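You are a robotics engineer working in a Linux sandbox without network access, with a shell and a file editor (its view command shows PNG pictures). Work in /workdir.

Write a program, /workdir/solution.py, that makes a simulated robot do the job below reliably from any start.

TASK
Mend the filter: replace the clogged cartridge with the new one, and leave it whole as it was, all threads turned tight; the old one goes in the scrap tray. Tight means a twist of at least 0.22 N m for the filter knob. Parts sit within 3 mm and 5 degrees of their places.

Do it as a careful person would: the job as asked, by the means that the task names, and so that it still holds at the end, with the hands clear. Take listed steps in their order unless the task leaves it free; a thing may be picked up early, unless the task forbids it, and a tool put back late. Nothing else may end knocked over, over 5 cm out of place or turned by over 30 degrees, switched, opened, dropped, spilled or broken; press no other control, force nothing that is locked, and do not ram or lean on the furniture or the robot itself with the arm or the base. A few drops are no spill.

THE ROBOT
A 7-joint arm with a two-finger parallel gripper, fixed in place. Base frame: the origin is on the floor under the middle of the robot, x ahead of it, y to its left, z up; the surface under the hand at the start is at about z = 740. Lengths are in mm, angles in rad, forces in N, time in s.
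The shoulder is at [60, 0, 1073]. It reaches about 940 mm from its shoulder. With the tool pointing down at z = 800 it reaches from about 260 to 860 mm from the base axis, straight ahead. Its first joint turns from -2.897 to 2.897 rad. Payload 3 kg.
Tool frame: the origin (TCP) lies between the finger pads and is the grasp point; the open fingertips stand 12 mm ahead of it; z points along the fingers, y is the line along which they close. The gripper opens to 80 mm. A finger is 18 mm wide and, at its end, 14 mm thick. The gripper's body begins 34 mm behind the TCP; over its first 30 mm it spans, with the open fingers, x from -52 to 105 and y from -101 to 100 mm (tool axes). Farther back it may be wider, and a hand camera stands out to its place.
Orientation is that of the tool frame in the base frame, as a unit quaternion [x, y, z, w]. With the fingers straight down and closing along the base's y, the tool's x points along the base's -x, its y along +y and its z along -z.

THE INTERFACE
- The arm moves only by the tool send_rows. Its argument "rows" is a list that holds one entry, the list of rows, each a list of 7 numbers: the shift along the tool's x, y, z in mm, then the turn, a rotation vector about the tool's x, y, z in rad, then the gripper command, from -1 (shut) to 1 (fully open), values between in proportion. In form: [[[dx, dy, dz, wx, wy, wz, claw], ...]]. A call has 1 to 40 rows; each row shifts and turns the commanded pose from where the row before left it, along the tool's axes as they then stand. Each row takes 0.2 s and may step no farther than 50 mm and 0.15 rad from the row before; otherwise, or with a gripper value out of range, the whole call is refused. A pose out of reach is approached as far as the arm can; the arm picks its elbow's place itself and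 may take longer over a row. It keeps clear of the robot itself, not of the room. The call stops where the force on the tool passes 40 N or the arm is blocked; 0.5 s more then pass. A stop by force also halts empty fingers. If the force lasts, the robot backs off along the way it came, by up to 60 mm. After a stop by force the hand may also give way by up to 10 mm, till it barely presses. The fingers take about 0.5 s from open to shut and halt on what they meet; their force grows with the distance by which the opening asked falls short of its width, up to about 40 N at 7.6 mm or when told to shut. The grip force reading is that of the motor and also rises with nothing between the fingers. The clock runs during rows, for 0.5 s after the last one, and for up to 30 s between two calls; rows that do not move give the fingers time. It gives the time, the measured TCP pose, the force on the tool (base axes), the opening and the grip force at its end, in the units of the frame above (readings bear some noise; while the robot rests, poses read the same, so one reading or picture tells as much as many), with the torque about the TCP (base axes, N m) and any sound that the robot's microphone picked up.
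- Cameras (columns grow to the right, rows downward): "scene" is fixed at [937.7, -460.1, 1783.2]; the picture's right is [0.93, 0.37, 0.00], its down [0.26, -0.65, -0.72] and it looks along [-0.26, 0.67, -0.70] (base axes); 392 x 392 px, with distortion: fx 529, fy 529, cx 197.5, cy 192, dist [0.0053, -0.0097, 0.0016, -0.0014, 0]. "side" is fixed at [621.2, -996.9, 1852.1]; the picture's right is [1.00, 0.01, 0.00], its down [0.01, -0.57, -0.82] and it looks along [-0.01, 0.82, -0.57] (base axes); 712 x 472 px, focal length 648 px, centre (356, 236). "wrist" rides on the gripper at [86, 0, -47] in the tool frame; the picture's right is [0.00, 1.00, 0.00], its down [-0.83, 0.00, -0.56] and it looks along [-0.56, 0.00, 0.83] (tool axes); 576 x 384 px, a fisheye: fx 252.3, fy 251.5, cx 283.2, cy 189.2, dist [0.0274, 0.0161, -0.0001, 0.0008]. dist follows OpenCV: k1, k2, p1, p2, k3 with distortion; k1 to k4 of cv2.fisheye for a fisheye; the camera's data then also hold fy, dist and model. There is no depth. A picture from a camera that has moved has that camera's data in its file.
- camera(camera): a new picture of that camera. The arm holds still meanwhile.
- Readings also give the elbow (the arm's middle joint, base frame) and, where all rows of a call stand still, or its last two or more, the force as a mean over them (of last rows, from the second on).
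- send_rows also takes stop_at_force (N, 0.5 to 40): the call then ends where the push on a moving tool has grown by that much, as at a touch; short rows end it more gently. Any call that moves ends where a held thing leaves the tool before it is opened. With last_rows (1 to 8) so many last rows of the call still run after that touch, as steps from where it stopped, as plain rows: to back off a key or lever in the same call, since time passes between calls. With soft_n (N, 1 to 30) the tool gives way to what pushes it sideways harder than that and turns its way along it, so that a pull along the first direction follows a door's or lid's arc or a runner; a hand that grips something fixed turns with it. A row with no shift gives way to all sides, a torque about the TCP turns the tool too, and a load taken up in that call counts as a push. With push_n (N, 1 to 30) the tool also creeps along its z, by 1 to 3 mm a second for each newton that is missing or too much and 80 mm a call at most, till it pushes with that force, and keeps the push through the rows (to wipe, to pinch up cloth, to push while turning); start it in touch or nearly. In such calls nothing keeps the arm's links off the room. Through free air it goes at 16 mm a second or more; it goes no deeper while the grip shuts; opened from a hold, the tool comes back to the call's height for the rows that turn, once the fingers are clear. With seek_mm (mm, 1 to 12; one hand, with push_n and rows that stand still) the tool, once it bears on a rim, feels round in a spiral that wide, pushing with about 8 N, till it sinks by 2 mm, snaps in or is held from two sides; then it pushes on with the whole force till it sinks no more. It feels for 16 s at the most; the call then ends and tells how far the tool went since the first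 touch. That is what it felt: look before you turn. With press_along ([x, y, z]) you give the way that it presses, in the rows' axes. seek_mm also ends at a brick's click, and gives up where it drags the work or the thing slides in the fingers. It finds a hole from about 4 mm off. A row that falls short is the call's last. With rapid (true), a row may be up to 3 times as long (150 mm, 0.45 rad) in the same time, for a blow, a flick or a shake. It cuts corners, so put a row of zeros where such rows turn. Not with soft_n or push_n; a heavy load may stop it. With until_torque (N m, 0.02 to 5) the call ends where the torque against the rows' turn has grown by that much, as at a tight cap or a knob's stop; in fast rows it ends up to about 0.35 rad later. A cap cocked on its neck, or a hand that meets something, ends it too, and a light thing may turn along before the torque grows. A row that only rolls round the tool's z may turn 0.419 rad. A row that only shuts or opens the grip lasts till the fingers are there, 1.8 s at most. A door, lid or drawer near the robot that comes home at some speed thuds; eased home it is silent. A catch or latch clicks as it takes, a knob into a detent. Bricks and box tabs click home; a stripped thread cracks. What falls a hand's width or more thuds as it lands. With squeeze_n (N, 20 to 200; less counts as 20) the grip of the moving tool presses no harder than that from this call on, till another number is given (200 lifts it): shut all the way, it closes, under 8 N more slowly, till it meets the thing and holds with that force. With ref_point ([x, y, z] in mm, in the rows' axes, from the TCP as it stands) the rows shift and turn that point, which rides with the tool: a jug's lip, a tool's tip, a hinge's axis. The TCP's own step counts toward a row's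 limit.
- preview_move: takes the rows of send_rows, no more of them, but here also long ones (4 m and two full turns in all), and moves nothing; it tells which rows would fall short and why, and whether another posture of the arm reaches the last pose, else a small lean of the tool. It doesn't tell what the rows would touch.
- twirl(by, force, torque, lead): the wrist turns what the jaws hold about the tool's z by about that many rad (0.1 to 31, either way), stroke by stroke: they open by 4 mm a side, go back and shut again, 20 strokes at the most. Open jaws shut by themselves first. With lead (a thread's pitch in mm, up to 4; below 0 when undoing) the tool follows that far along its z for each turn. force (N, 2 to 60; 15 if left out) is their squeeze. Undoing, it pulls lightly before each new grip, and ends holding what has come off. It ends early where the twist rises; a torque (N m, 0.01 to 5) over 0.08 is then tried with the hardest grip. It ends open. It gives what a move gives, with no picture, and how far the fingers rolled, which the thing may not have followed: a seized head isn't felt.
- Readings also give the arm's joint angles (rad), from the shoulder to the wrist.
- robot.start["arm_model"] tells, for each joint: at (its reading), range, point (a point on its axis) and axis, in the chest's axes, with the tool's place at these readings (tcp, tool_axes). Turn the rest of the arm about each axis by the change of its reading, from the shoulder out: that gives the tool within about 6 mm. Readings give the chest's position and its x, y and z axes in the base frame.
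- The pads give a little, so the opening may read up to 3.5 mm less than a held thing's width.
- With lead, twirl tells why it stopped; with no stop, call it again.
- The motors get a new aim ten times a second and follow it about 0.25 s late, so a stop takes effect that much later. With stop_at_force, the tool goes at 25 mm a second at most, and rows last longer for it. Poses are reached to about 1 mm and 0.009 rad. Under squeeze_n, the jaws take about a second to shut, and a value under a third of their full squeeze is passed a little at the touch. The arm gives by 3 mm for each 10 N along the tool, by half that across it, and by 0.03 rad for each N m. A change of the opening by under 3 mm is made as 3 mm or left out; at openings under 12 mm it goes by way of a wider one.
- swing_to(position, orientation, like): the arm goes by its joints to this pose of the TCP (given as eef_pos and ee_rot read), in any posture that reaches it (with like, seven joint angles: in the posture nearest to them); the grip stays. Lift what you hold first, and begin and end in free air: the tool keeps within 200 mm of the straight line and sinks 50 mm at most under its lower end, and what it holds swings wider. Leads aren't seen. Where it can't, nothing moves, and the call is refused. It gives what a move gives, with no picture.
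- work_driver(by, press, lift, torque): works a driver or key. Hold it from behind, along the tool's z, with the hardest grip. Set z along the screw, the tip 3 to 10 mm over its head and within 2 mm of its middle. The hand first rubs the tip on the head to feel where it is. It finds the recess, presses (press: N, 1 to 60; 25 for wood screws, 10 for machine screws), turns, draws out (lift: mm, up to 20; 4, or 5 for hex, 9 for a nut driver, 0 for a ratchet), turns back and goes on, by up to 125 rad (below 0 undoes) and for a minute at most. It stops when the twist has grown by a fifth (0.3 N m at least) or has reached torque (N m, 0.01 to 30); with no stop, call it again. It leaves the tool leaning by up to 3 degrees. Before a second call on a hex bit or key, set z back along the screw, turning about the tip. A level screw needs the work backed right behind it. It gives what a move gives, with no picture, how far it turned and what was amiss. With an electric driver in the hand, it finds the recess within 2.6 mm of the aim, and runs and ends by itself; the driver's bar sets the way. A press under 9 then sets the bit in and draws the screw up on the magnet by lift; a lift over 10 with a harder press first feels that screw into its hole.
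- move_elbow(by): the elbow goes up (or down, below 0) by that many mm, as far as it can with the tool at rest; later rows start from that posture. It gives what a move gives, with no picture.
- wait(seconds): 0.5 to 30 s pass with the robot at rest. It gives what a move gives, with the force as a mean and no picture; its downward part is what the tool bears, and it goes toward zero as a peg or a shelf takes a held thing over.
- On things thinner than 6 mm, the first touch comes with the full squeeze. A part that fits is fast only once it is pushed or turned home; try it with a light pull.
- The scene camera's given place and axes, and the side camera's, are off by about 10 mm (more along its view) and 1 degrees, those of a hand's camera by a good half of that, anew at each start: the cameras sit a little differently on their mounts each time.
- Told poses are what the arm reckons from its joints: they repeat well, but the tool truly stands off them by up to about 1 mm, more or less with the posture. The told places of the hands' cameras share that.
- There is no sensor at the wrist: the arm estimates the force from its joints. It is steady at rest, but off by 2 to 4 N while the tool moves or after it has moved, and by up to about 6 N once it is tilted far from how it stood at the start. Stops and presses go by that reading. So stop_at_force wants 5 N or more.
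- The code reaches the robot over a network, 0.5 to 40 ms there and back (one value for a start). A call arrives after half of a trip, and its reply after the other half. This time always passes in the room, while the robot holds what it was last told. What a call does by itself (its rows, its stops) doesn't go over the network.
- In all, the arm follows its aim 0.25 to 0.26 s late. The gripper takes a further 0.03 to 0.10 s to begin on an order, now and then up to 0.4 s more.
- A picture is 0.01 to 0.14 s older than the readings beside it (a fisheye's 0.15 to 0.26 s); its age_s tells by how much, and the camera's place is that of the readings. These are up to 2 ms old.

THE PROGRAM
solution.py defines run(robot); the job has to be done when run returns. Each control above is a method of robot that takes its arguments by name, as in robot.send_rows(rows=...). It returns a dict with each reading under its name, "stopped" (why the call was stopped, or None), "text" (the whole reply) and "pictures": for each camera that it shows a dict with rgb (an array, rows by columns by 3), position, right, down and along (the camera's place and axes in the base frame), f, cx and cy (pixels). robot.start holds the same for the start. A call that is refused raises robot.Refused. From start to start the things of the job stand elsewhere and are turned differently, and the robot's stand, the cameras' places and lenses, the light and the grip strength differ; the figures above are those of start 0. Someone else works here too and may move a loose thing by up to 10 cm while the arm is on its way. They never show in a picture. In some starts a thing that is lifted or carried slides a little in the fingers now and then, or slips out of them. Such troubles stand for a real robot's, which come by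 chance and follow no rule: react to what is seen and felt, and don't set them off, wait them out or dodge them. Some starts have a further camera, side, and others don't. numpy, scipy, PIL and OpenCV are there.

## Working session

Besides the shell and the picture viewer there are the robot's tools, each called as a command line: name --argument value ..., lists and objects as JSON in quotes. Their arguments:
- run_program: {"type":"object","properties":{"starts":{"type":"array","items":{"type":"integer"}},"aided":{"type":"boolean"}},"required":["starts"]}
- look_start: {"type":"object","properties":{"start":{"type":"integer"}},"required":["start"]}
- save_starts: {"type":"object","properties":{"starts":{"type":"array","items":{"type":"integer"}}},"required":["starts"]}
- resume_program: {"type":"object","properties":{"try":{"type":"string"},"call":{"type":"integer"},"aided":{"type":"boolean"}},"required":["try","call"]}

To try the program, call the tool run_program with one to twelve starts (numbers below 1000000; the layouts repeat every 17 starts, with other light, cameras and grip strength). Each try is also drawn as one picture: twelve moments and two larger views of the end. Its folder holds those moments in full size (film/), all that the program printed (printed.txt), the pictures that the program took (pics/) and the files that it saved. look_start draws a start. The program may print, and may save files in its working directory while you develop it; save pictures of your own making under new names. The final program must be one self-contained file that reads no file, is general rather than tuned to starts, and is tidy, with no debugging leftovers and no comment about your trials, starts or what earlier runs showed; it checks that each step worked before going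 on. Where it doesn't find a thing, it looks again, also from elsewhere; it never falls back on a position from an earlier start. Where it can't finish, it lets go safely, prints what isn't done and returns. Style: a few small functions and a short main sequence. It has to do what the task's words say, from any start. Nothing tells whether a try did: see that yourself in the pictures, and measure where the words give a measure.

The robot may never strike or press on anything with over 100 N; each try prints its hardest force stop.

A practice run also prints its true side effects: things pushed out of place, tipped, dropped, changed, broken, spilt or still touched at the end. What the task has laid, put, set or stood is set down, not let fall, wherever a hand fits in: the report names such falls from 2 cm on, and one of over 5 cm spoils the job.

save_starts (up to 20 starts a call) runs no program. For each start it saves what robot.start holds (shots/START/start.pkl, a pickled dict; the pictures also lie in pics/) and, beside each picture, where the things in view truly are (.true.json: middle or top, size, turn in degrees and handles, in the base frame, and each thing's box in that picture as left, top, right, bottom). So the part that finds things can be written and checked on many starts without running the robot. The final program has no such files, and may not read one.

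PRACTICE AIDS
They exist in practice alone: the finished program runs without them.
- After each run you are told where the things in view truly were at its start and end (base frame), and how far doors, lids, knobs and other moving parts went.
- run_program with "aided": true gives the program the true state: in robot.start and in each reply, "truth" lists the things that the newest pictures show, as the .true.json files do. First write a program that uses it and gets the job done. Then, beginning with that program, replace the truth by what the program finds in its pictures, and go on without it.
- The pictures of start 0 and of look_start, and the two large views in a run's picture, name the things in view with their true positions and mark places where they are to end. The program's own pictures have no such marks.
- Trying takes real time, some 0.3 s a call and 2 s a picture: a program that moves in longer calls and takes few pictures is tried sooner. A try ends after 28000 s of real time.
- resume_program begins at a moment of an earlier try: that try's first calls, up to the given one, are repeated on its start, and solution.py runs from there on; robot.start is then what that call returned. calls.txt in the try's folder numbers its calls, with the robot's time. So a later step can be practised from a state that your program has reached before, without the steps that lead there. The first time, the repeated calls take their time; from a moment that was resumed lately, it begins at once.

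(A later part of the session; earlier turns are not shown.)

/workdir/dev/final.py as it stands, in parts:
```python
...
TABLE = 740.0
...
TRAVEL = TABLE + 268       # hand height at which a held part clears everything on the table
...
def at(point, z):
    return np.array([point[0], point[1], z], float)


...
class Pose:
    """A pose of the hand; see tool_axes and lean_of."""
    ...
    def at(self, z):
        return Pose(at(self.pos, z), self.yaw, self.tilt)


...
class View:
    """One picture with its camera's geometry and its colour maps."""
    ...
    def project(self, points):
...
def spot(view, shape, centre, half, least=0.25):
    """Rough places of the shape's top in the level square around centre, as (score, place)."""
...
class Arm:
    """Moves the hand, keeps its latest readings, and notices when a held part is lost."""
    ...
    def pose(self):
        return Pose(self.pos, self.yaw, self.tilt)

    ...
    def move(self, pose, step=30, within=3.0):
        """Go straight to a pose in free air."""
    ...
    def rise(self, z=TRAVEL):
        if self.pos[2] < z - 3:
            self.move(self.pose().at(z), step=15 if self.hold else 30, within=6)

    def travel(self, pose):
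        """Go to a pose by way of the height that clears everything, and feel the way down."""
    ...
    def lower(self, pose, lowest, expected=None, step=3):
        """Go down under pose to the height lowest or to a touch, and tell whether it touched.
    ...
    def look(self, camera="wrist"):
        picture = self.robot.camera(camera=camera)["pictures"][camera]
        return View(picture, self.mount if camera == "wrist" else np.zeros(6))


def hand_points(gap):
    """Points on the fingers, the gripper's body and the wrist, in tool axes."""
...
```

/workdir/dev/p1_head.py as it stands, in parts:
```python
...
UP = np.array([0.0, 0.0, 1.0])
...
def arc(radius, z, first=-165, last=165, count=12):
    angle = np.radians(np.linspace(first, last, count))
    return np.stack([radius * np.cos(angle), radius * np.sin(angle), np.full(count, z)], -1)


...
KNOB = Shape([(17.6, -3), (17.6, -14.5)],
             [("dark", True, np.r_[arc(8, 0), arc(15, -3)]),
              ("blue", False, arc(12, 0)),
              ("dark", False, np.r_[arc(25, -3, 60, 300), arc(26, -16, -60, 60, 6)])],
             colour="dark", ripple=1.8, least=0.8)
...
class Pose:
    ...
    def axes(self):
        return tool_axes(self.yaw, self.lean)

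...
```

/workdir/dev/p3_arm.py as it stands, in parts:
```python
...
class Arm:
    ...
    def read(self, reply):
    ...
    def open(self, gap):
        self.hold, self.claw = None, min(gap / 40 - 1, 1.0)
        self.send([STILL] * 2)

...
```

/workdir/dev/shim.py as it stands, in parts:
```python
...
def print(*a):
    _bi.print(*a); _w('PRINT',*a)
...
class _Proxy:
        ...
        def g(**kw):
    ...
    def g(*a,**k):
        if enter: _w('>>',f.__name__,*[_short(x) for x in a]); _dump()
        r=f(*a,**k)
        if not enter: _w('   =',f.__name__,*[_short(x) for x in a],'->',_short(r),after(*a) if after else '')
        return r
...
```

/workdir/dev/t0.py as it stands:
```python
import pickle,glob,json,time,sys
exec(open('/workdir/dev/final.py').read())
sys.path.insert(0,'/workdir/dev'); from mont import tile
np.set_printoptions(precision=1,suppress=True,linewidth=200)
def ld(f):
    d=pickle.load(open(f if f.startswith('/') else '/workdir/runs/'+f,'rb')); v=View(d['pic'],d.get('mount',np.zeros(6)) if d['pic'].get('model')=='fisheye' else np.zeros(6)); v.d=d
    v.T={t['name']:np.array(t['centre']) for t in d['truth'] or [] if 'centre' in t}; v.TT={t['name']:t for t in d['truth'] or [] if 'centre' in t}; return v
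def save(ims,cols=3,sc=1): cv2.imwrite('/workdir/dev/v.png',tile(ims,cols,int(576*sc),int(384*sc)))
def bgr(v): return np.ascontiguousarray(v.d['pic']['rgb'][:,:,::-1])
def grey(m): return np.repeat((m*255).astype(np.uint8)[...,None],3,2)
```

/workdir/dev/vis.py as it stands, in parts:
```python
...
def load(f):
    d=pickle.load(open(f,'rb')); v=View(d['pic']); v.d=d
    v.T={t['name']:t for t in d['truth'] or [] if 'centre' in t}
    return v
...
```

View /workdir/runs/014_start18/film.png

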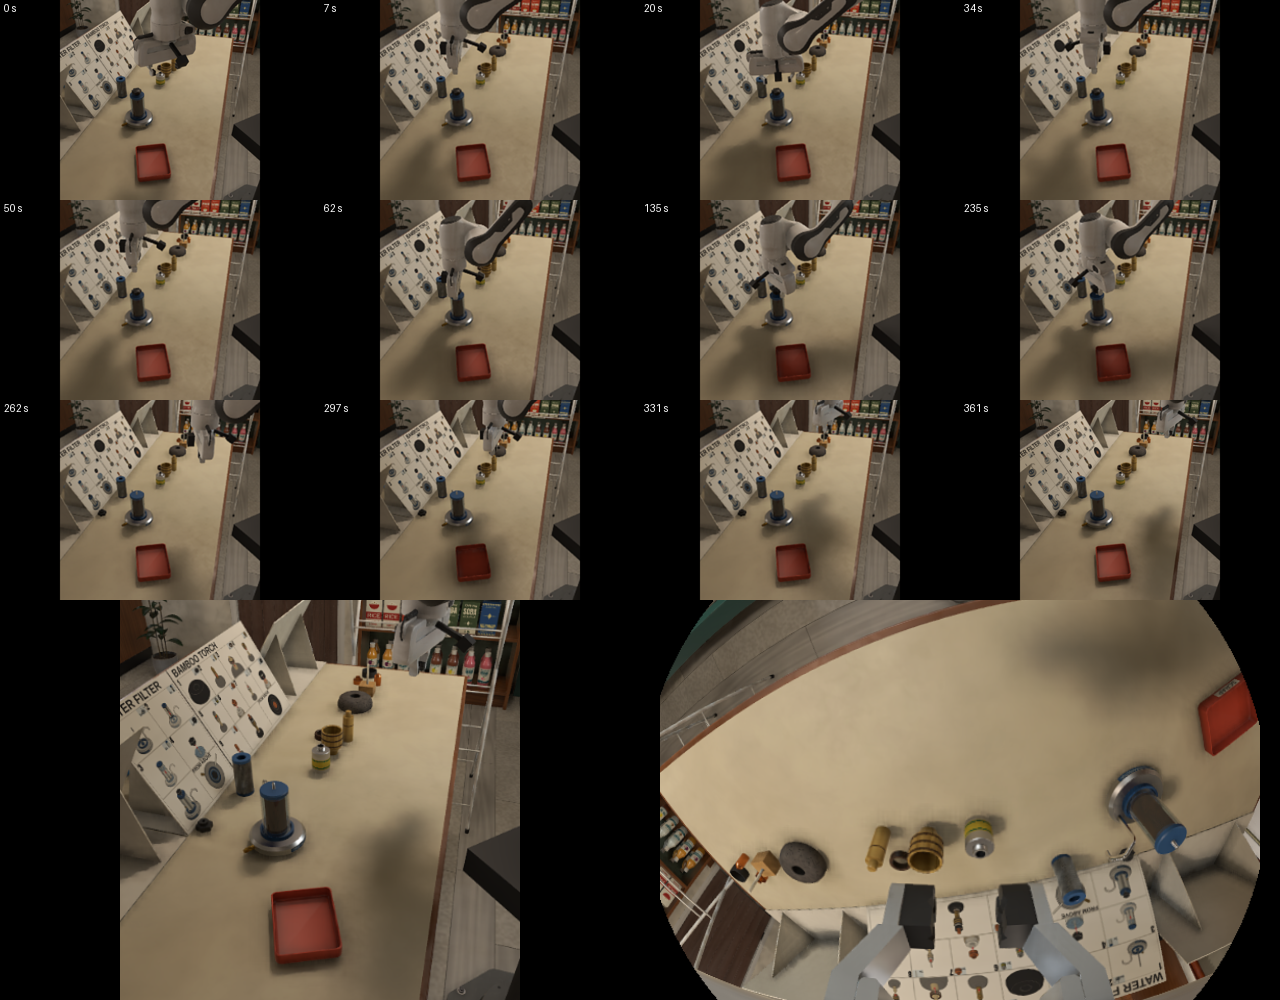

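```bash
cd /workdir/runs; for s in 18 19; do echo == $s; tac 014_start$s/log.txt | sed '/left the tool/q' | tac | grep -E "camera|TRUE|left" | head -14 | cut -c1-200; done; cd ../dev; python sum.py 014 | grep -v PRINT | cut -c1-220
```

```text
== 18
  #41 send 40r [29.7 80.1  0.2] c-1.00  t247.5 [414.0, 363.3, 1008.2] F [-0.8, 0.6, -0.3] Tz 0.19 gap 0.0 STOP stopped in row 40: the held thing left the tool heard: thud
  #44 camera wrist
  #46 camera wrist
  #48 camera wrist
  #50 camera wrist
  #52 camera wrist
  #54 camera wrist
  #57 camera wrist
  #59 camera wrist
  #61 camera wrist
  #63 camera wrist
  #65 camera wrist
  #67 camera wrist
  #70 camera wrist
== 19
  #111 send 15r [  31.1    0.  -173.3] c-1.00  t402.8 [647.7, -557.8, 910.5] F [0.9, -0.3, -1.6] Tz -0.09 gap 0.0 STOP stopped in row 6: the held thing left the tool 
  #115 camera wrist
  #117 camera wrist
  #119 camera wrist
  #121 camera wrist
  #123 camera wrist
  #125 camera wrist
  #128 camera wrist
  #130 camera wrist
  #132 camera wrist
  #134 camera wrist
  #136 camera wrist
  #138 camera wrist
  #141 camera wrist
014_start6 real 606 s, cpu 6 twists []
   unscrew:0.0,-6.1/-0.0 take_hous:-0.5,-8.9/0.4 scrap_old:1.6,-5.9/0.2 fit_new_c:0.5,-6.9/1.0
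   #125 send 15r [ -57.9   -0.1 -157.5] c-1.00  t430.8 [897.3, -103.5, 924.3] F [-0.8, 0.9, -1.3] Tz 0.02 gap 28.7 STOP stopped in row 7: the held thing left the tool
014_start18 real 471 s, cpu 6 twists []
   
   #41 send 40r [29.7 80.1  0.2] c-1.00  t247.5 [414.0, 363.3, 1008.2] F [-0.8, 0.6, -0.3] Tz 0.19 gap 0.0 STOP stopped in row 40: the held thing left the tool heard: thud
014_start19 real 537 s, cpu 7 twists []
   unscrew:0.0,-6.1/-0.0 take_hous:-0.1,-8.8/0.2 scrap_old:1.0,-7.1/0.8
   #44 send 40r [ -0.2  -0.2 197.3] c-1.00 {'stop_at_force': 7} t259.9 [433.4, -499.6, 811.6] F [1.2, 0.2, 0.3] Tz 0.08 gap 0.0 STOP stopped in row 40: the held thing left the tool
   #99 send 29r [-41.2 106.5  -4.8] c-1.00  t373.8 [640.7, -552.9, 1009.4] F [-0.4, -1.1, 0.1] Tz 0.01 gap 0.0 STOP stopped in row 6: the held thing left the tool heard: thud
   #111 send 15r [  31.1    0.  -173.3] c-1.00  t402.8 [647.7, -557.8, 910.5] F [0.9, -0.3, -1.6] Tz -0.09 gap 0.0 STOP stopped in row 6: the held thing left the tool
014_start20 real 452 s, cpu 5 twists []
   
   #43 send 40r [64.2 61.3  0.4] c-1.00  t247.0 [712.9, -9.3, 1007.8] F [0.1, 0.3, -0.6] Tz 0.14 gap 0.0 STOP stopped in row 39: the held thing left the tool heard: thud
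   #57 send 10r [175.   97.9  -0.8] c-1.00  t270.6 [578.3, 203.7, 1007.8] F [0.4, -0.4, -1.1] Tz 0.03 gap 0.0 STOP stopped in row 9: the held thing left the tool heard: thud
014_start21 real 952 s, cpu 5 twists [0.06, 0.21, 0.29, 0.56]
   unscrew:0.1,-6.2/-0.5 take_hous:-0.8,-9.1/0.0 scrap_old:0.6,-7.7/0.4 fit_new_c:-4.9,-4.9/20.3 put_housi:0.6,-8.1/0.5 screw_kno:0.3,-5.8/0.0 screw_kno:0.3,-5.8/0.0 screw_kno:0.3,-5.8/0.0 screw_kno:0.3,-5.8/0.0
   seek screw_knob_on   #152 send 4r [0. 0. 0.] c-1.00 {'push_n': 8, 'seek_mm': 5, 'press_along': [0.0015211652125528153, 0.002385827543898626, 0.999995996933651]} t489.4 [704.5, 301.0, 897.7] F [-3.3, -2.6, 8.5] Tz 0.09
   seek screw_knob_on   #156 send 4r [0. 0. 0.] c-1.00 {'push_n': 8, 'seek_mm': 5, 'press_along': [0.0, 0.0, 1.0000000000000002]} t508.9 [704.3, 300.9, 897.6] F [-5.7, -0.3, 8.2] Tz 0.08 gap 35.6  the tool went since the
   seek screw_knob_on STOP stopped in row 4: it sank and bears again, or is held from two sides the tool went since the first touch: [-1.8, -1.3, 0.7]
014_start22 real 878 s, cpu 5 twists [0.09, 0.15, 0.25, 0.4, 0.38]
   unscrew:0.0,-6.2/-0.3 take_hous:0.0,-8.9/0.3 scrap_old:0.2,-7.9/0.8 fit_new_c:0.7,-6.7/0.5 put_housi:-0.3,-8.9/0.2 screw_kno:-0.3,-7.1/-0.1
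014_start23 real 587 s, cpu 7 twists []
   unscrew:-0.0,-6.2/0.1 take_hous:-0.5,-8.5/0.0 scrap_old:0.5,-7.4/0.2
   #96 send 15r [  -0.4   -0.  -175.8] c-1.00  t370.6 [740.9, 54.2, 923.7] F [0.0, 1.0, -2.3] Tz 0.05 gap 12.9 STOP stopped in row 7: the held thing left the tool
014_start24 real 925 s, cpu 5 twists [0.21, 0.35, 0.27, 0.39, 0.44]
   unscrew:-0.0,-6.0/0.1 take_hous:-0.0,-8.4/0.0 scrap_old:-0.4,-6.6/0.8 fit_new_c:0.7,-6.5/0.7 put_housi:0.4,-8.8/0.0 screw_kno:-0.6,-5.1/0.2
014_start25 real 834 s, cpu 6 twists [0.19, 0.41, 0.42]
   unscrew:0.1,-6.1/-1.1 take_hous:0.4,-8.5/0.3 scrap_old:-0.1,-6.2/0.9 fit_new_c:-4.7,-5.0/25.8 put_housi:-0.1,-8.2/0.4 screw_kno:-0.0,-7.0/-0.1
   #45 send 7r [-0.7 -0.  34.5] c-1.00 {'stop_at_force': 7} t258.3 [745.4, 19.4, 785.1] F [0.2, -0.6, -0.6] Tz 0.13 gap 13.1 STOP stopped in row 6: the held thing left the tool
014_start26 real 920 s, cpu 6 twists [0.01, 0.29, 0.35, 0.49]
   unscrew:-0.0,-6.1/0.1 take_hous:0.2,-8.3/0.1 scrap_old:1.0,-7.4/0.3 fit_new_c:0.5,-7.5/1.0 put_housi:-0.9,-8.8/-0.0 screw_kno:0.3,-5.4/-0.3
014_start27 real 923 s, cpu 6 twists [0.13, 0.1, 0.03, 0.18, 0.3, 0.41, 0.47]
   unscrew:0.0,-5.1/-0.0 take_hous:0.1,-9.2/0.9 scrap_old:-0.7,-8.0/0.7 fit_new_c:-1.6,-7.3/11.0 put_housi:0.6,-8.6/0.5 screw_kno:-0.1,-6.5/0.2
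014_start28 real 926 s, cpu 5 twists [0.32, 0.26, 0.27, 0.37, 0.5]
   unscrew:0.0,-6.1/-0.3 take_hous:0.3,-8.6/-0.2 scrap_old:0.7,-5.9/-0.1 fit_new_c:-0.1,-6.0/0.7 put_housi:0.5,-9.4/0.6 screw_kno:-0.0,-5.9/-0.3
```

```bash
cd /workdir; cat > solution.py <<'E'
import numpy as np
from scipy.spatial.transform import Rotation
def run(robot):
    R=Rotation.from_quat(robot.start['ee_rot']).as_matrix(); up=np.array([0,0,1.])@R
    claw=robot.start['finger_gap']/40-1
    def go(d,n,c,**k):
        r=robot.send_rows(rows=[[[*(up*d),0,0,0,c]]*n],**k); print(r['t'],r['eef_pos'],r['finger_gap'],r['stopped']); return r
    def see():
        r=robot.camera(camera='wrist'); print([(t['name'],t.get('centre'),t.get('tilt')) for t in r['truth'] if t['name'] in('cartridge','clear filter housing')])
    go(-3,6,claw); see()
    go(0,2,-1,squeeze_n=35)
    go(14.6,12,-1); see()
    go(-3,40,-1); see()
E
grep -E "#(94|95|96) " runs/014_start23/log.txt | cut -c1-150; grep -E "#(123|124) " runs/014_start6/log.txt | cut -c1-150
```

```text
  #94 send 12r [ 0.2 -0.  34.4] c0.65 {'stop_at_force': 7} t367.1 [741.2, 54.4, 830.8] F [0.3, 1.0, 0.2] Tz 0.1 gap 66.5  
  #95 send 2r [0. 0. 0.] c-1.00 {'squeeze_n': 35} t368.8 [741.3, 54.7, 832.2] F [-0.7, 1.5, 2.2] Tz 0.1 gap 44.1  
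  #96 send 15r [  -0.4   -0.  -175.8] c-1.00  t370.6 [740.9, 54.2, 923.7] F [0.0, 1.0, -2.3] Tz 0.05 gap 12.9 STOP stopped in row 7: the held thing le
  #123 send 13r [12.5 -0.5 33.9] c1.00 {'stop_at_force': 7} t427.5 [897.7, -103.8, 839.9] F [0.5, 1.0, -1.0] Tz 0.07 gap 80.1  
  #124 send 2r [0. 0. 0.] c-1.00 {'squeeze_n': 35} t429.1 [897.5, -103.5, 840.2] F [0.8, -0.5, 1.6] Tz -0.05 gap 57.5  
```

resume_program --try "runs/014_start23" --call 94 --aided true

```text
start 23: the program ran to its end; ended at 378 s after 7 calls; force stops 1, the hardest at 42 N; side effects: wf cartridge is still touched; picture: runs/015_start23/film.png
truly, at the start (base frame, mm): cartridge middle [741.0, 55.0, 789.0], turned 23.0 degrees; clear filter housing middle [774.0, 230.0, 818.0], turned -45.0 degrees; filter knob middle [774.0, 230.0, 883.0], turned -45.0 degrees; clogged cartridge middle [774.0, 230.0, 813.0], turned -45.0 degrees; scrap tray top [596.0, 343.0, 744.0], turned -16.0 degrees
truly, at the end (base frame, mm): cartridge middle [741.0, 54.0, 789.0], turned 24.0 degrees; clear filter housing middle [787.0, -106.0, 794.0], turned -72.0 degrees; filter knob middle [607.0, 129.0, 751.0], turned 122.0 degrees; clogged cartridge middle [599.0, 347.0, 793.0], turned -30.0 degrees; scrap tray top [596.0, 343.0, 744.0], turned -16.0 degrees; filter base middle [782.0, 224.0, 813.0], turned -45.0 degrees; torch canister middle [976.0, 14.0, 775.0], turned -45.0 degrees; torch basket middle [1036.0, -53.0, 775.0], turned -45.0 degrees; scrap tray middle [596.0, 343.0, 752.0], turned -16.0 degrees; bamboo stem middle [1075.0, -128.0, 785.0], turned -45.0 degrees; rattan collar middle [1124.0, -71.0, 748.0], turned -45.0 degrees; filter leaflet middle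 [1032.0, 374.0, 873.0], turned -45.0 degrees
368.8 [741.1, 54.7, 813.0] 66.5 None
[('cartridge', [741.0, 55.0, 789.0], 0), ('clear filter housing', [787.0, -106.0, 794.0], 0)]
370.6 [741.3, 55.2, 813.2] 44.1 None
372.2 [741.7, 54.4, 906.3] 21.0 stopped in row 7: the held thing left the tool; the commanded pose is now the measured one
[('cartridge', [741.0, 54.0, 789.0], 0), ('clear filter housing', [787.0, -106.0, 794.0], 0)]
378.1 [744.4, 55.4, 850.0] 0.0 stopped in row 27: the force on the tool passed its limit at 42 N (the readings are from after the stop); the commanded pose is now the measured one
[('cartridge', [741.0, 54.0, 789.0], 0), ('clear filter housing', [787.0, -106.0, 794.0], 0)]
```

```bash
cd /workdir/dev; ls ../runs/014_start6/c1[2-4]*.pkl ../runs/014_start23/c1[01]*.pkl ../runs/014_start19/c11*.pkl | sed 's/.*runs.//' | tr '\n' ' '; python - <<'E'
exec(open('t0.py').read())
import glob
def first(run,n,k): return [f for f in sorted(glob.glob(f'/workdir/runs/{run}/c[0-9]*.pkl')) if int(f[-7:-4])>n][k]
ims=[bgr(ld(first(*a))) for a in [('014_start6',125,0),('014_start6',125,1),('014_start23',96,0),('014_start23',96,2),('014_start19',111,0),('014_start18',41,0)]]
save(ims,2,1.25)
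E
```

```text
014_start19/c115.pkl 014_start19/c117.pkl 014_start19/c119.pkl 014_start23/c100.pkl 014_start23/c102.pkl 014_start23/c104.pkl 014_start23/c106.pkl 014_start23/c108.pkl 014_start23/c110.pkl 014_start23/c113.pkl 014_start23/c115.pkl 014_start23/c117.pkl 014_start23/c119.pkl 014_start6/c121.pkl 014_start6/c129.pkl 014_start6/c131.pkl 014_start6/c133.pkl 014_start6/c135.pkl 014_start6/c137.pkl 014_start6/c139.pkl 014_start6/c142.pkl 014_start6/c144.pkl 014_start6/c146.pkl 014_start6/c148.pkl 
```

View /workdir/dev/v.png

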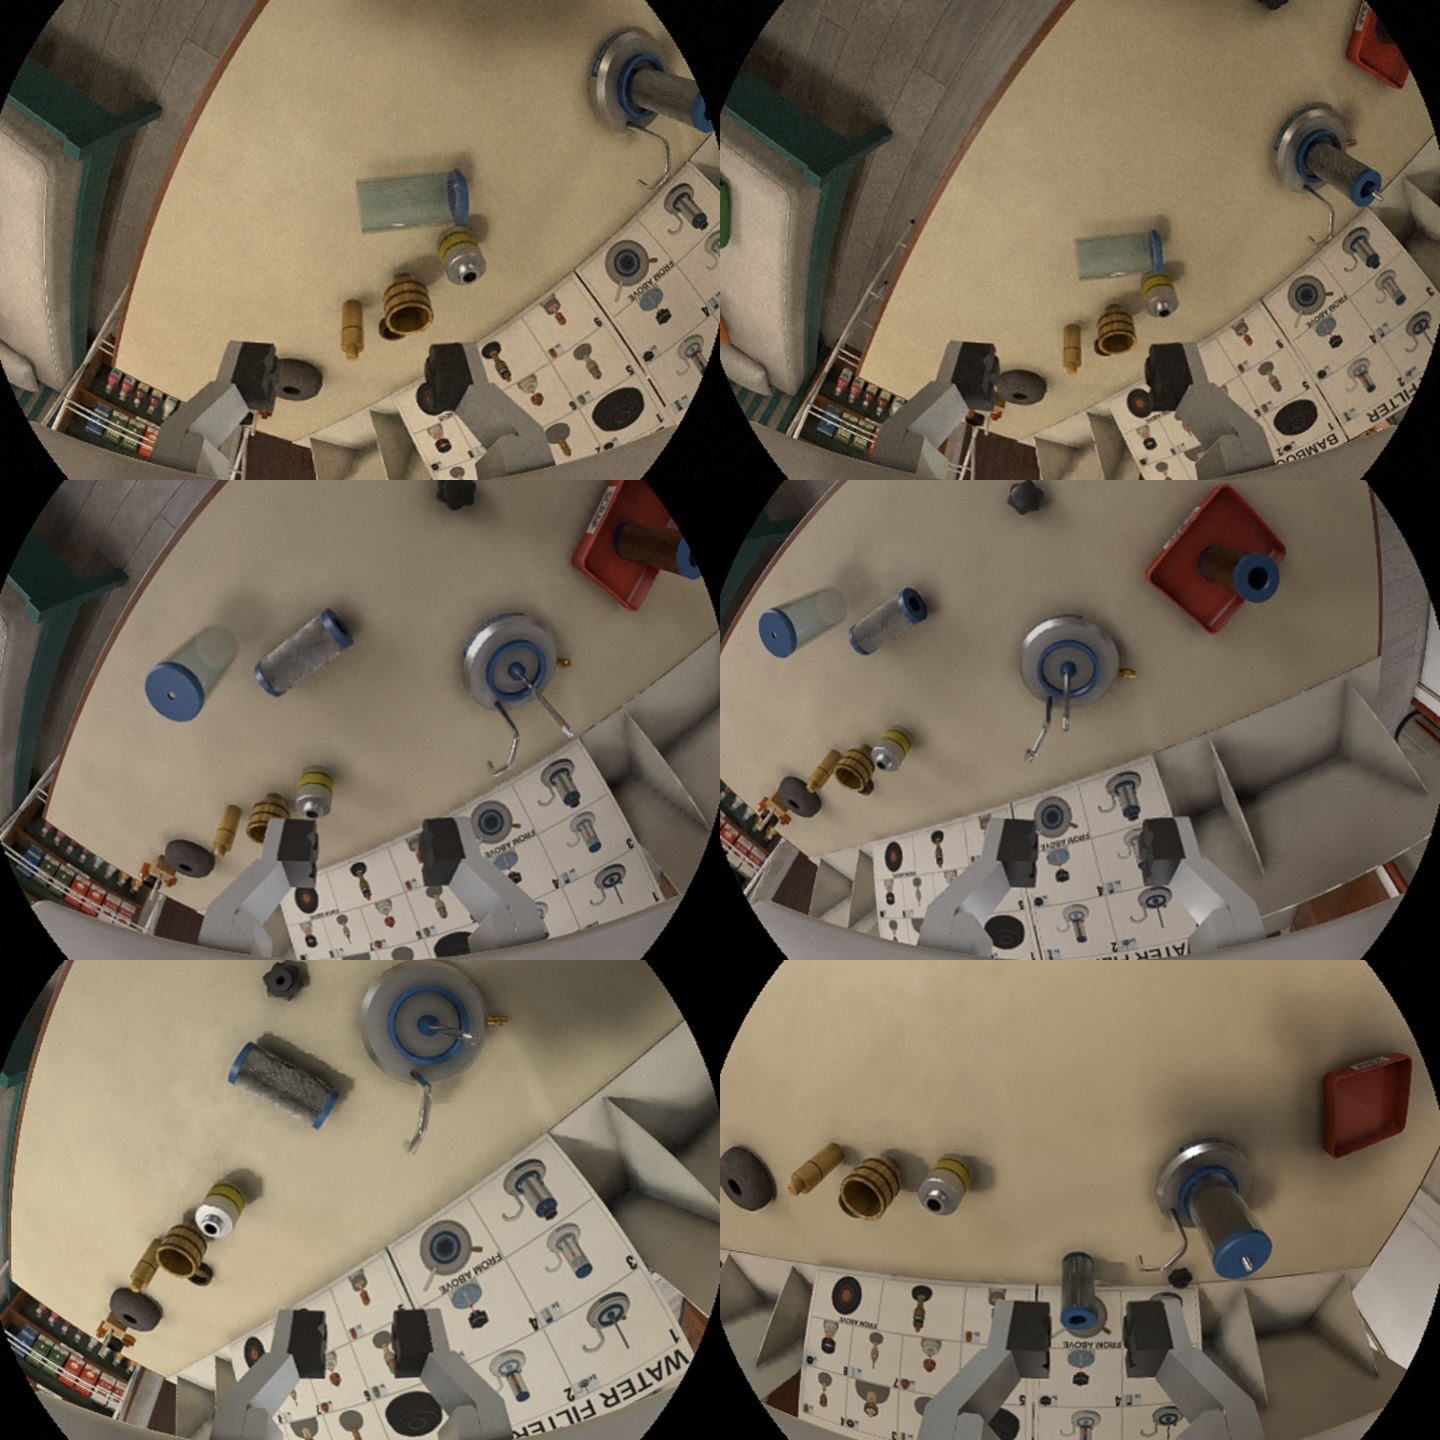

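```bash
cd /workdir/dev; grep -n -E "camera|measure . KNOB " ../runs/014_start19/log.txt | sed -n 14,30p | cut -c1-150; python - <<'E'
exec(open('t0.py').read())
import glob
def crop(v,c,h=32,g=2.2):
    u=v.project(np.array(c,float)); r=np.linalg.norm(v.project(np.array(c,float)+h*v.axes[:,0])-u)
    M=np.array([[200/r,0,200-u[0]*200/r],[0,200/r,200-u[1]*200/r]])
    im=cv2.warpAffine(bgr(v),M,(400,400),flags=cv2.INTER_CUBIC); return (255*(im/255.)**(1/g)).astype(np.uint8)
ims=[]
for f in sorted(glob.glob('/workdir/runs/014_start19/c[0-9]*.pkl')):
    n=int(f[-7:-4])
    if 44<n<112:
        v=ld(f); g=spot(v,KNOB,np.array([530,-510,762.]),60)
        if g and len(ims)<6: print(n,g[0],v.pos); ims.append(crop(v,g[0][1]-8*UP))
for f,c in (('013_start16/c136.pkl',[630,107,754]),('013_start14/c139.pkl',[450,435,754]),('013_start16/c158.pkl',[739,261,890])):
    ims.append(crop(ld(f),c))
while len(ims)%3: ims.append(ims[0]*0)
cv2.imwrite('v.png',np.vstack([np.hstack(ims[i:i+3]) for i in range(0,len(ims),3)]))
E
```

```text
55:  #33 camera wrist
71:  #43 camera wrist
82:  #48 camera wrist
83:   = measure . KNOB [ 433.42 -499.58  762.  ] 200 -> [ 489.29 -498.17  762.  ] 
86:  #50 camera wrist
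92:  #54 camera wrist
105:  #62 camera wrist
116:  #70 camera wrist
122:  #74 camera wrist
132:  #81 camera wrist
144:  #89 camera wrist
151:  #94 camera wrist
166:  #102 camera wrist
173:  #107 camera wrist
186:  #115 camera wrist
189:  #117 camera wrist
192:  #119 camera wrist
48 (np.float64(0.9936296343803406), array([ 488., -496.,  762.])) [ 377.1 -431.4 1055.7]
50 (np.float64(0.8001961708068848), array([ 494., -490.,  762.])) [ 539.3 -382.1 1056.7]
54 (np.float64(0.7481040954589844), array([ 496., -490.,  762.])) [ 538.1 -382.1  970.5]
62 (np.float64(0.7948860339620722), array([ 488., -492.,  762.])) [ 360.7 -304.  1055.9]
70 (np.float64(0.8103777212010499), array([ 494., -490.,  762.])) [ 538.4 -382.  1056.1]
74 (np.float64(0.7482367539105894), array([ 496., -486.,  762.])) [ 538.5 -383.9  959.7]
```

View /workdir/dev/v.png

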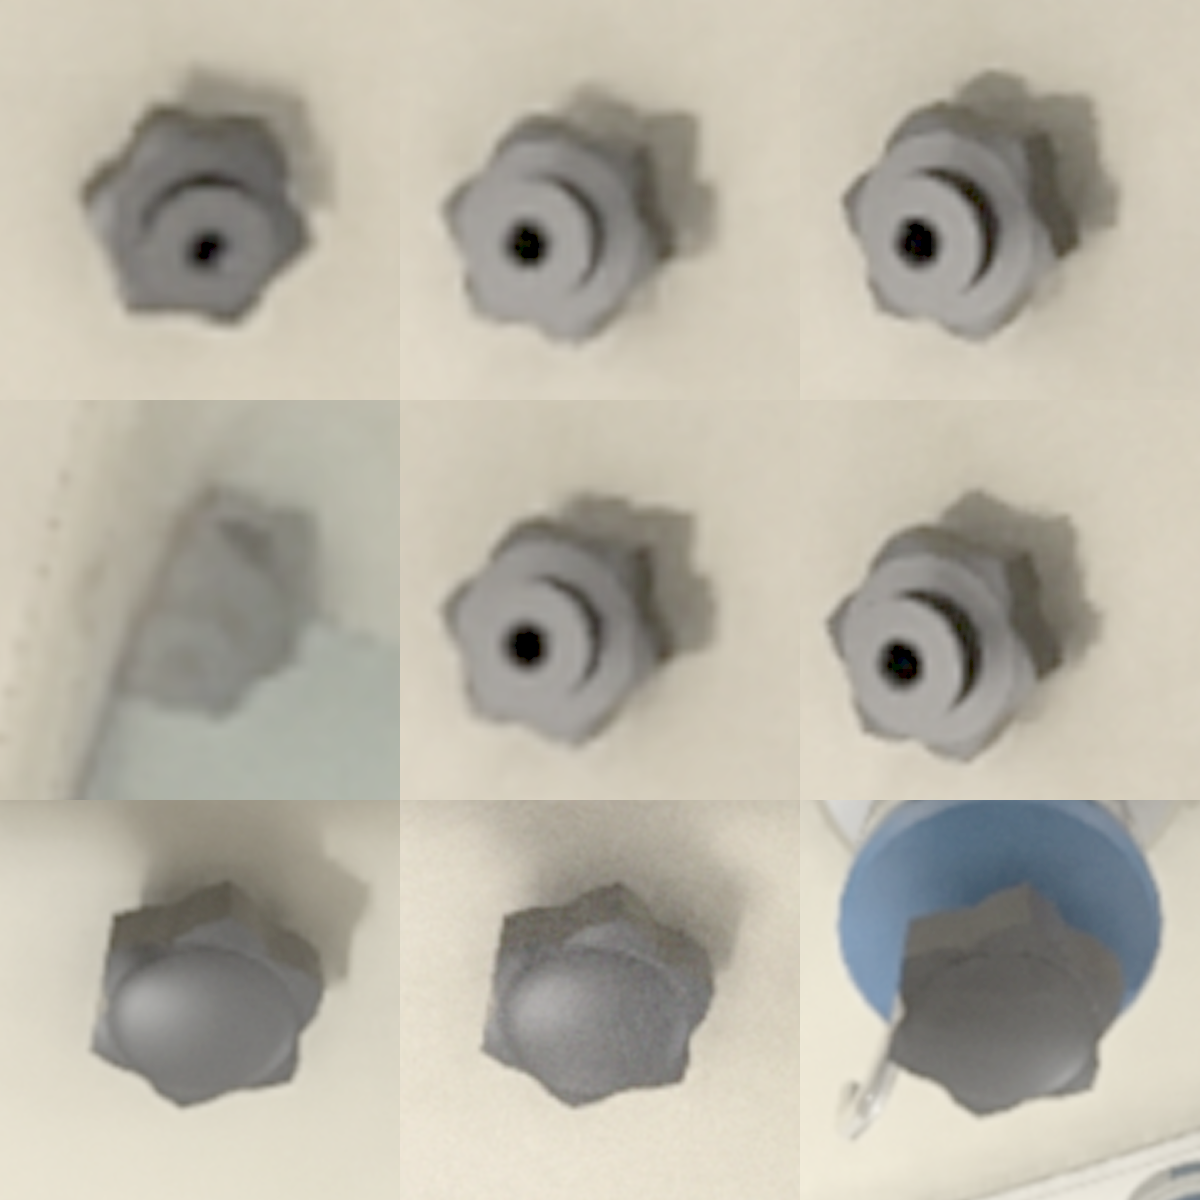

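```bash
cd /workdir/dev; cat > x_env.py <<'E'

def run(robot):
    arm=Arm(robot); arm.open(45); H=hand_points(45)
    for yaw,sign in ((np.radians(135),1),(np.radians(-45),-1)):
        arm.travel(Pose(np.array([620,120,TRAVEL]),yaw))
        for t in (20,28,35,42,50,58,66,74,82,90):
            p=Pose(np.array([620,120,0.]),yaw,sign*np.radians(t)); low=-(H@p.axes.T)[:,2].min()
            try:
                arm.move(arm.pose().at(TABLE+low+25)); arm.move(p.at(TABLE+low+12),step=15)
                hit=arm.lower(p,TABLE+max(low-70,5),step=2)
                print(sign*t,'model',round(low,1),'touch',hit,round(arm.pos[2]-TABLE,1),'tilt',round(np.degrees(arm.tilt),1),arm.stopped[:80],'Tq',robot.wait(seconds=.5)['wrist_torque'])
                if t in(50,82): arm.look('scene'); arm.look('side')
            except Trouble as e: print(t,e); break
        arm.rise()
E
cat final.py x_env.py > ../solution.py
```

```text
(no output)
```

run_program --starts '[0]' --aided true

```text
start 0: the program ran to its end; ended at 206 s after 116 calls; force stops 0; side effects: none; picture: runs/016_start0/film.png
truly, at the start (base frame, mm): cartridge middle [816.0, 221.0, 789.0], turned -83.0 degrees; clear filter housing middle [704.0, 301.0, 818.0], turned -45.0 degrees; filter knob middle [704.0, 301.0, 883.0], turned -45.0 degrees; clogged cartridge middle [704.0, 301.0, 813.0], turned -45.0 degrees; scrap tray top [509.0, 391.0, 744.0], turned -55.0 degrees; scrap tray middle [509.0, 391.0, 752.0], turned -55.0 degrees
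truly, at the end (base frame, mm): cartridge middle [816.0, 221.0, 789.0], turned -83.0 degrees; clear filter housing middle [704.0, 301.0, 818.0], turned -45.0 degrees; filter knob middle [704.0, 301.0, 883.0], turned -45.0 degrees; clogged cartridge middle [704.0, 301.0, 813.0], turned -45.0 degrees; scrap tray top [509.0, 391.0, 744.0], turned -55.0 degrees; filter base middle [711.0, 295.0, 813.0], turned -45.0 degrees; torch canister middle [905.0, 85.0, 775.0], turned -45.0 degrees; scrap tray middle [509.0, 391.0, 752.0], turned -55.0 degrees; torch basket middle [965.0, 18.0, 775.0], turned -45.0 degrees
0.07, 0.1]
42 model 45.0 touch True 26.5 tilt 41.3 stopped in row 3: the force on the tool changed by as much as was asked; the com Tq [-0.28, -0.45, 0.18]
50 model 58.6 touch True 41.0 tilt 49.3 stopped in row 3: the force on the tool changed by as much as was asked; the com Tq [-0.34, -0.49, 0.08]
58 model 71.0 touch True 54.3 tilt 57.1 stopped in row 4: the force on the tool changed by as much as was asked; the com Tq [-0.37, -0.66, -0.17]
66 model 82.1 touch True 70.3 tilt 65.2 stopped in row 3: the force on the tool changed by as much as was asked; the com Tq [-0.31, -0.4, 0.13]
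74 model 91.6 touch True 85.7 tilt 73.5 stopped in row 3: the force on the tool changed by as much as was asked; the com Tq [-0.39, -0.39, 0.18]
82 model 99.2 touch True 98.0 tilt 81.6 stopped in row 3: the force on the tool changed by as much as was asked; the com Tq [-0.32, -0.45, -0.04]
90 model 105.0 touch True 109.0 tilt 89.8 stopped in row 3: the force on the tool changed by as much as was asked; the com Tq [-0.43, -0.32, -0.04]
-20 model 14.4 touch True 14.9 tilt -20.0 stopped in row 3: the force on the tool changed by as much as was asked; the com Tq [-0.08, -0.09, 0.17]
-28 model 14.8 touch True 15.4 tilt -28.3 stopped in row 3: the force on the tool changed by as much as was asked; the com Tq [-0.03, -0.26, 0.22]
-35 model 15.0 touch True 15.5 tilt -35.0 stopped in row 3: the force on the tool changed by as much as was asked; the com Tq [-0.17, 0.02, 0.35]
-42 model 14.9 touch True 15.6 tilt -42.2 stopped in row 3: the force on the tool changed by as much as was asked; the com Tq [-0.06, -0.21, 0.21]
-50 model 18.0 touch True 15.1 tilt -50.0 stopped in row 3: the force on the tool changed by as much as was asked; the com Tq [-0.36, -0.27, 0.24]
-58 model 26.1 touch True 20.4 tilt -58.0 stopped in row 2: the force on the tool changed by as much as was asked; the com Tq [-0.19, -0.08, 0.13]
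-66 model 33.7 touch True 29.5 tilt -65.7 stopped in row 3: the force on the tool changed by as much as was asked; the com Tq [-0.23, -0.19, 0.29]
-74 model 40.6 touch True 37.6 tilt -73.6 stopped in row 3: the force on the tool changed by as much as was asked; the com Tq [-0.25, -0.35, 0.17]
-82 model 66.8 touch True 45.2 tilt -81.8 stopped in row 3: the force on the tool changed by as much as was asked; the com Tq [-0.22, -0.56, -0.04]
-90 model 96.6 touch True 52.5 tilt -89.9 stopped in row 3: the force on the tool changed by as much as was asked; the com Tq [-0.22, -0.25, 0.07]
```

```bash
cd /workdir/runs/016_start0; head -4 printed.txt | cut -c1-50; ls pics; python - <<'E'
import cv2,glob,numpy as np
fs=sorted(glob.glob('pics/*scene.png'))[-4:]+sorted(glob.glob('pics/*side.png'))[-4:]
ims=[]
for f in fs:
    im=cv2.imread(f); h,w=im.shape[:2]
    im=im[90:290,60:320] if 'scene' in f else im[110:270,250:458]
    ims.append(cv2.resize(im,(390,300),interpolation=cv2.INTER_CUBIC))
cv2.imwrite('/workdir/dev/v.png',np.vstack([np.hstack(ims[:4]),np.hstack(ims[4:])]))
E
```

```text
20 model 14.4 touch True 14.9 tilt 20.1 stopped in
28 model 19.3 touch True 15.3 tilt 28.1 stopped in
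35 model 32.4 touch True 15.7 tilt 35.2 stopped in
42 model 45.0 touch True 26.5 tilt 41.3 stopped in
000_scene.json
000_scene.png
000_side.json
000_side.png
000_wrist.json
000_wrist.png
041_scene.json
041_scene.png
042_side.json
042_side.png
068_scene.json
068_scene.png
069_side.json
069_side.png
109_scene.json
109_scene.png
110_side.json
110_side.png
134_scene.json
134_scene.png
135_side.json
135_side.png
```

View /workdir/dev/v.png

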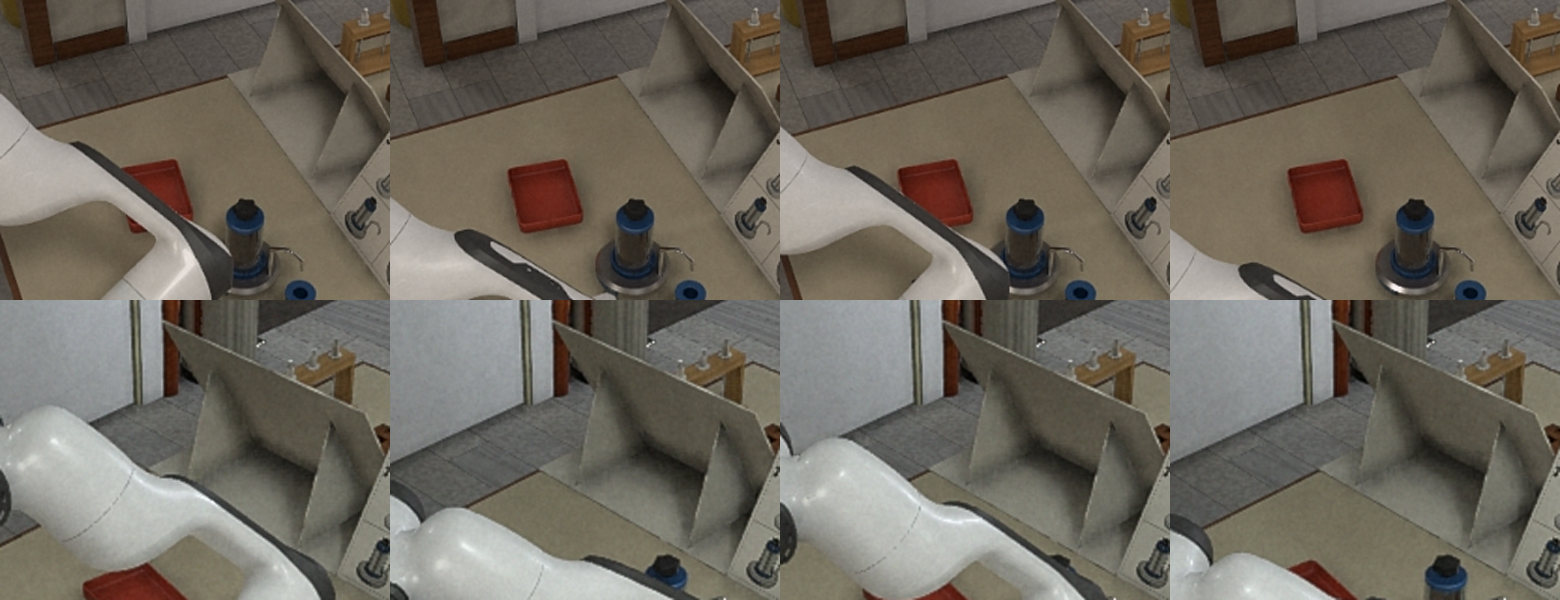

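```bash
cd /workdir/dev; python - <<'E'
exec(open('t0.py').read())
import glob
def model(gap):
    f=[(x,s*(gap/2+o),z) for x in(-9,9) for s in(-1,1) for o,z in((0,12),(14,12),(22,-8),(34,-26))]
    b=[(x,y,z) for x in(-32,32) for y in np.linspace(-101,101,5) for z in(-34,-95)]
    c=[(x,y,z) for x,z in((-53,-45),(65,-50),(97,-50),(110,-69)) for y in(-30,30)]
    return np.r_[f,b,c,arc(55,-120),arc(55,-207)]
ims=[]
for s in (1,2,5,7,11,14):
    d=pickle.load(open(f'/workdir/shots/{s}/start.pkl','rb')); R=Rotation.from_quat(d['ee_rot']).as_matrix(); p=np.array(d['eef_pos'])
    for c in('scene','side'):
        v=View(d['pictures'][c]); u=v.project(p+R@[0,0,-70]); 
        if not(40<u[0]<v.rgb.shape[1]-40 and 40<u[1]<v.rgb.shape[0]): continue
        r=170*v.focal[0]/np.linalg.norm(v.pos-p); k=200/r
        M=np.array([[k,0,200-u[0]*k],[0,k,200-u[1]*k]]); im=cv2.warpAffine(np.ascontiguousarray(d['pictures'][c]['rgb'][:,:,::-1]),M,(400,400),flags=cv2.INTER_CUBIC)
        for q in v.project(p+model(80)@R.T): cv2.circle(im,tuple(((q-u)*k+200).astype(int)),2,(0,0,255),-1)
        ims.append(im)
ims=ims[:8]
while len(ims)%4: ims.append(ims[0]*0)
cv2.imwrite('v.png',np.vstack([np.hstack(ims[i:i+4]) for i in range(0,len(ims),4)]))
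E
```

```text
(no output)
```

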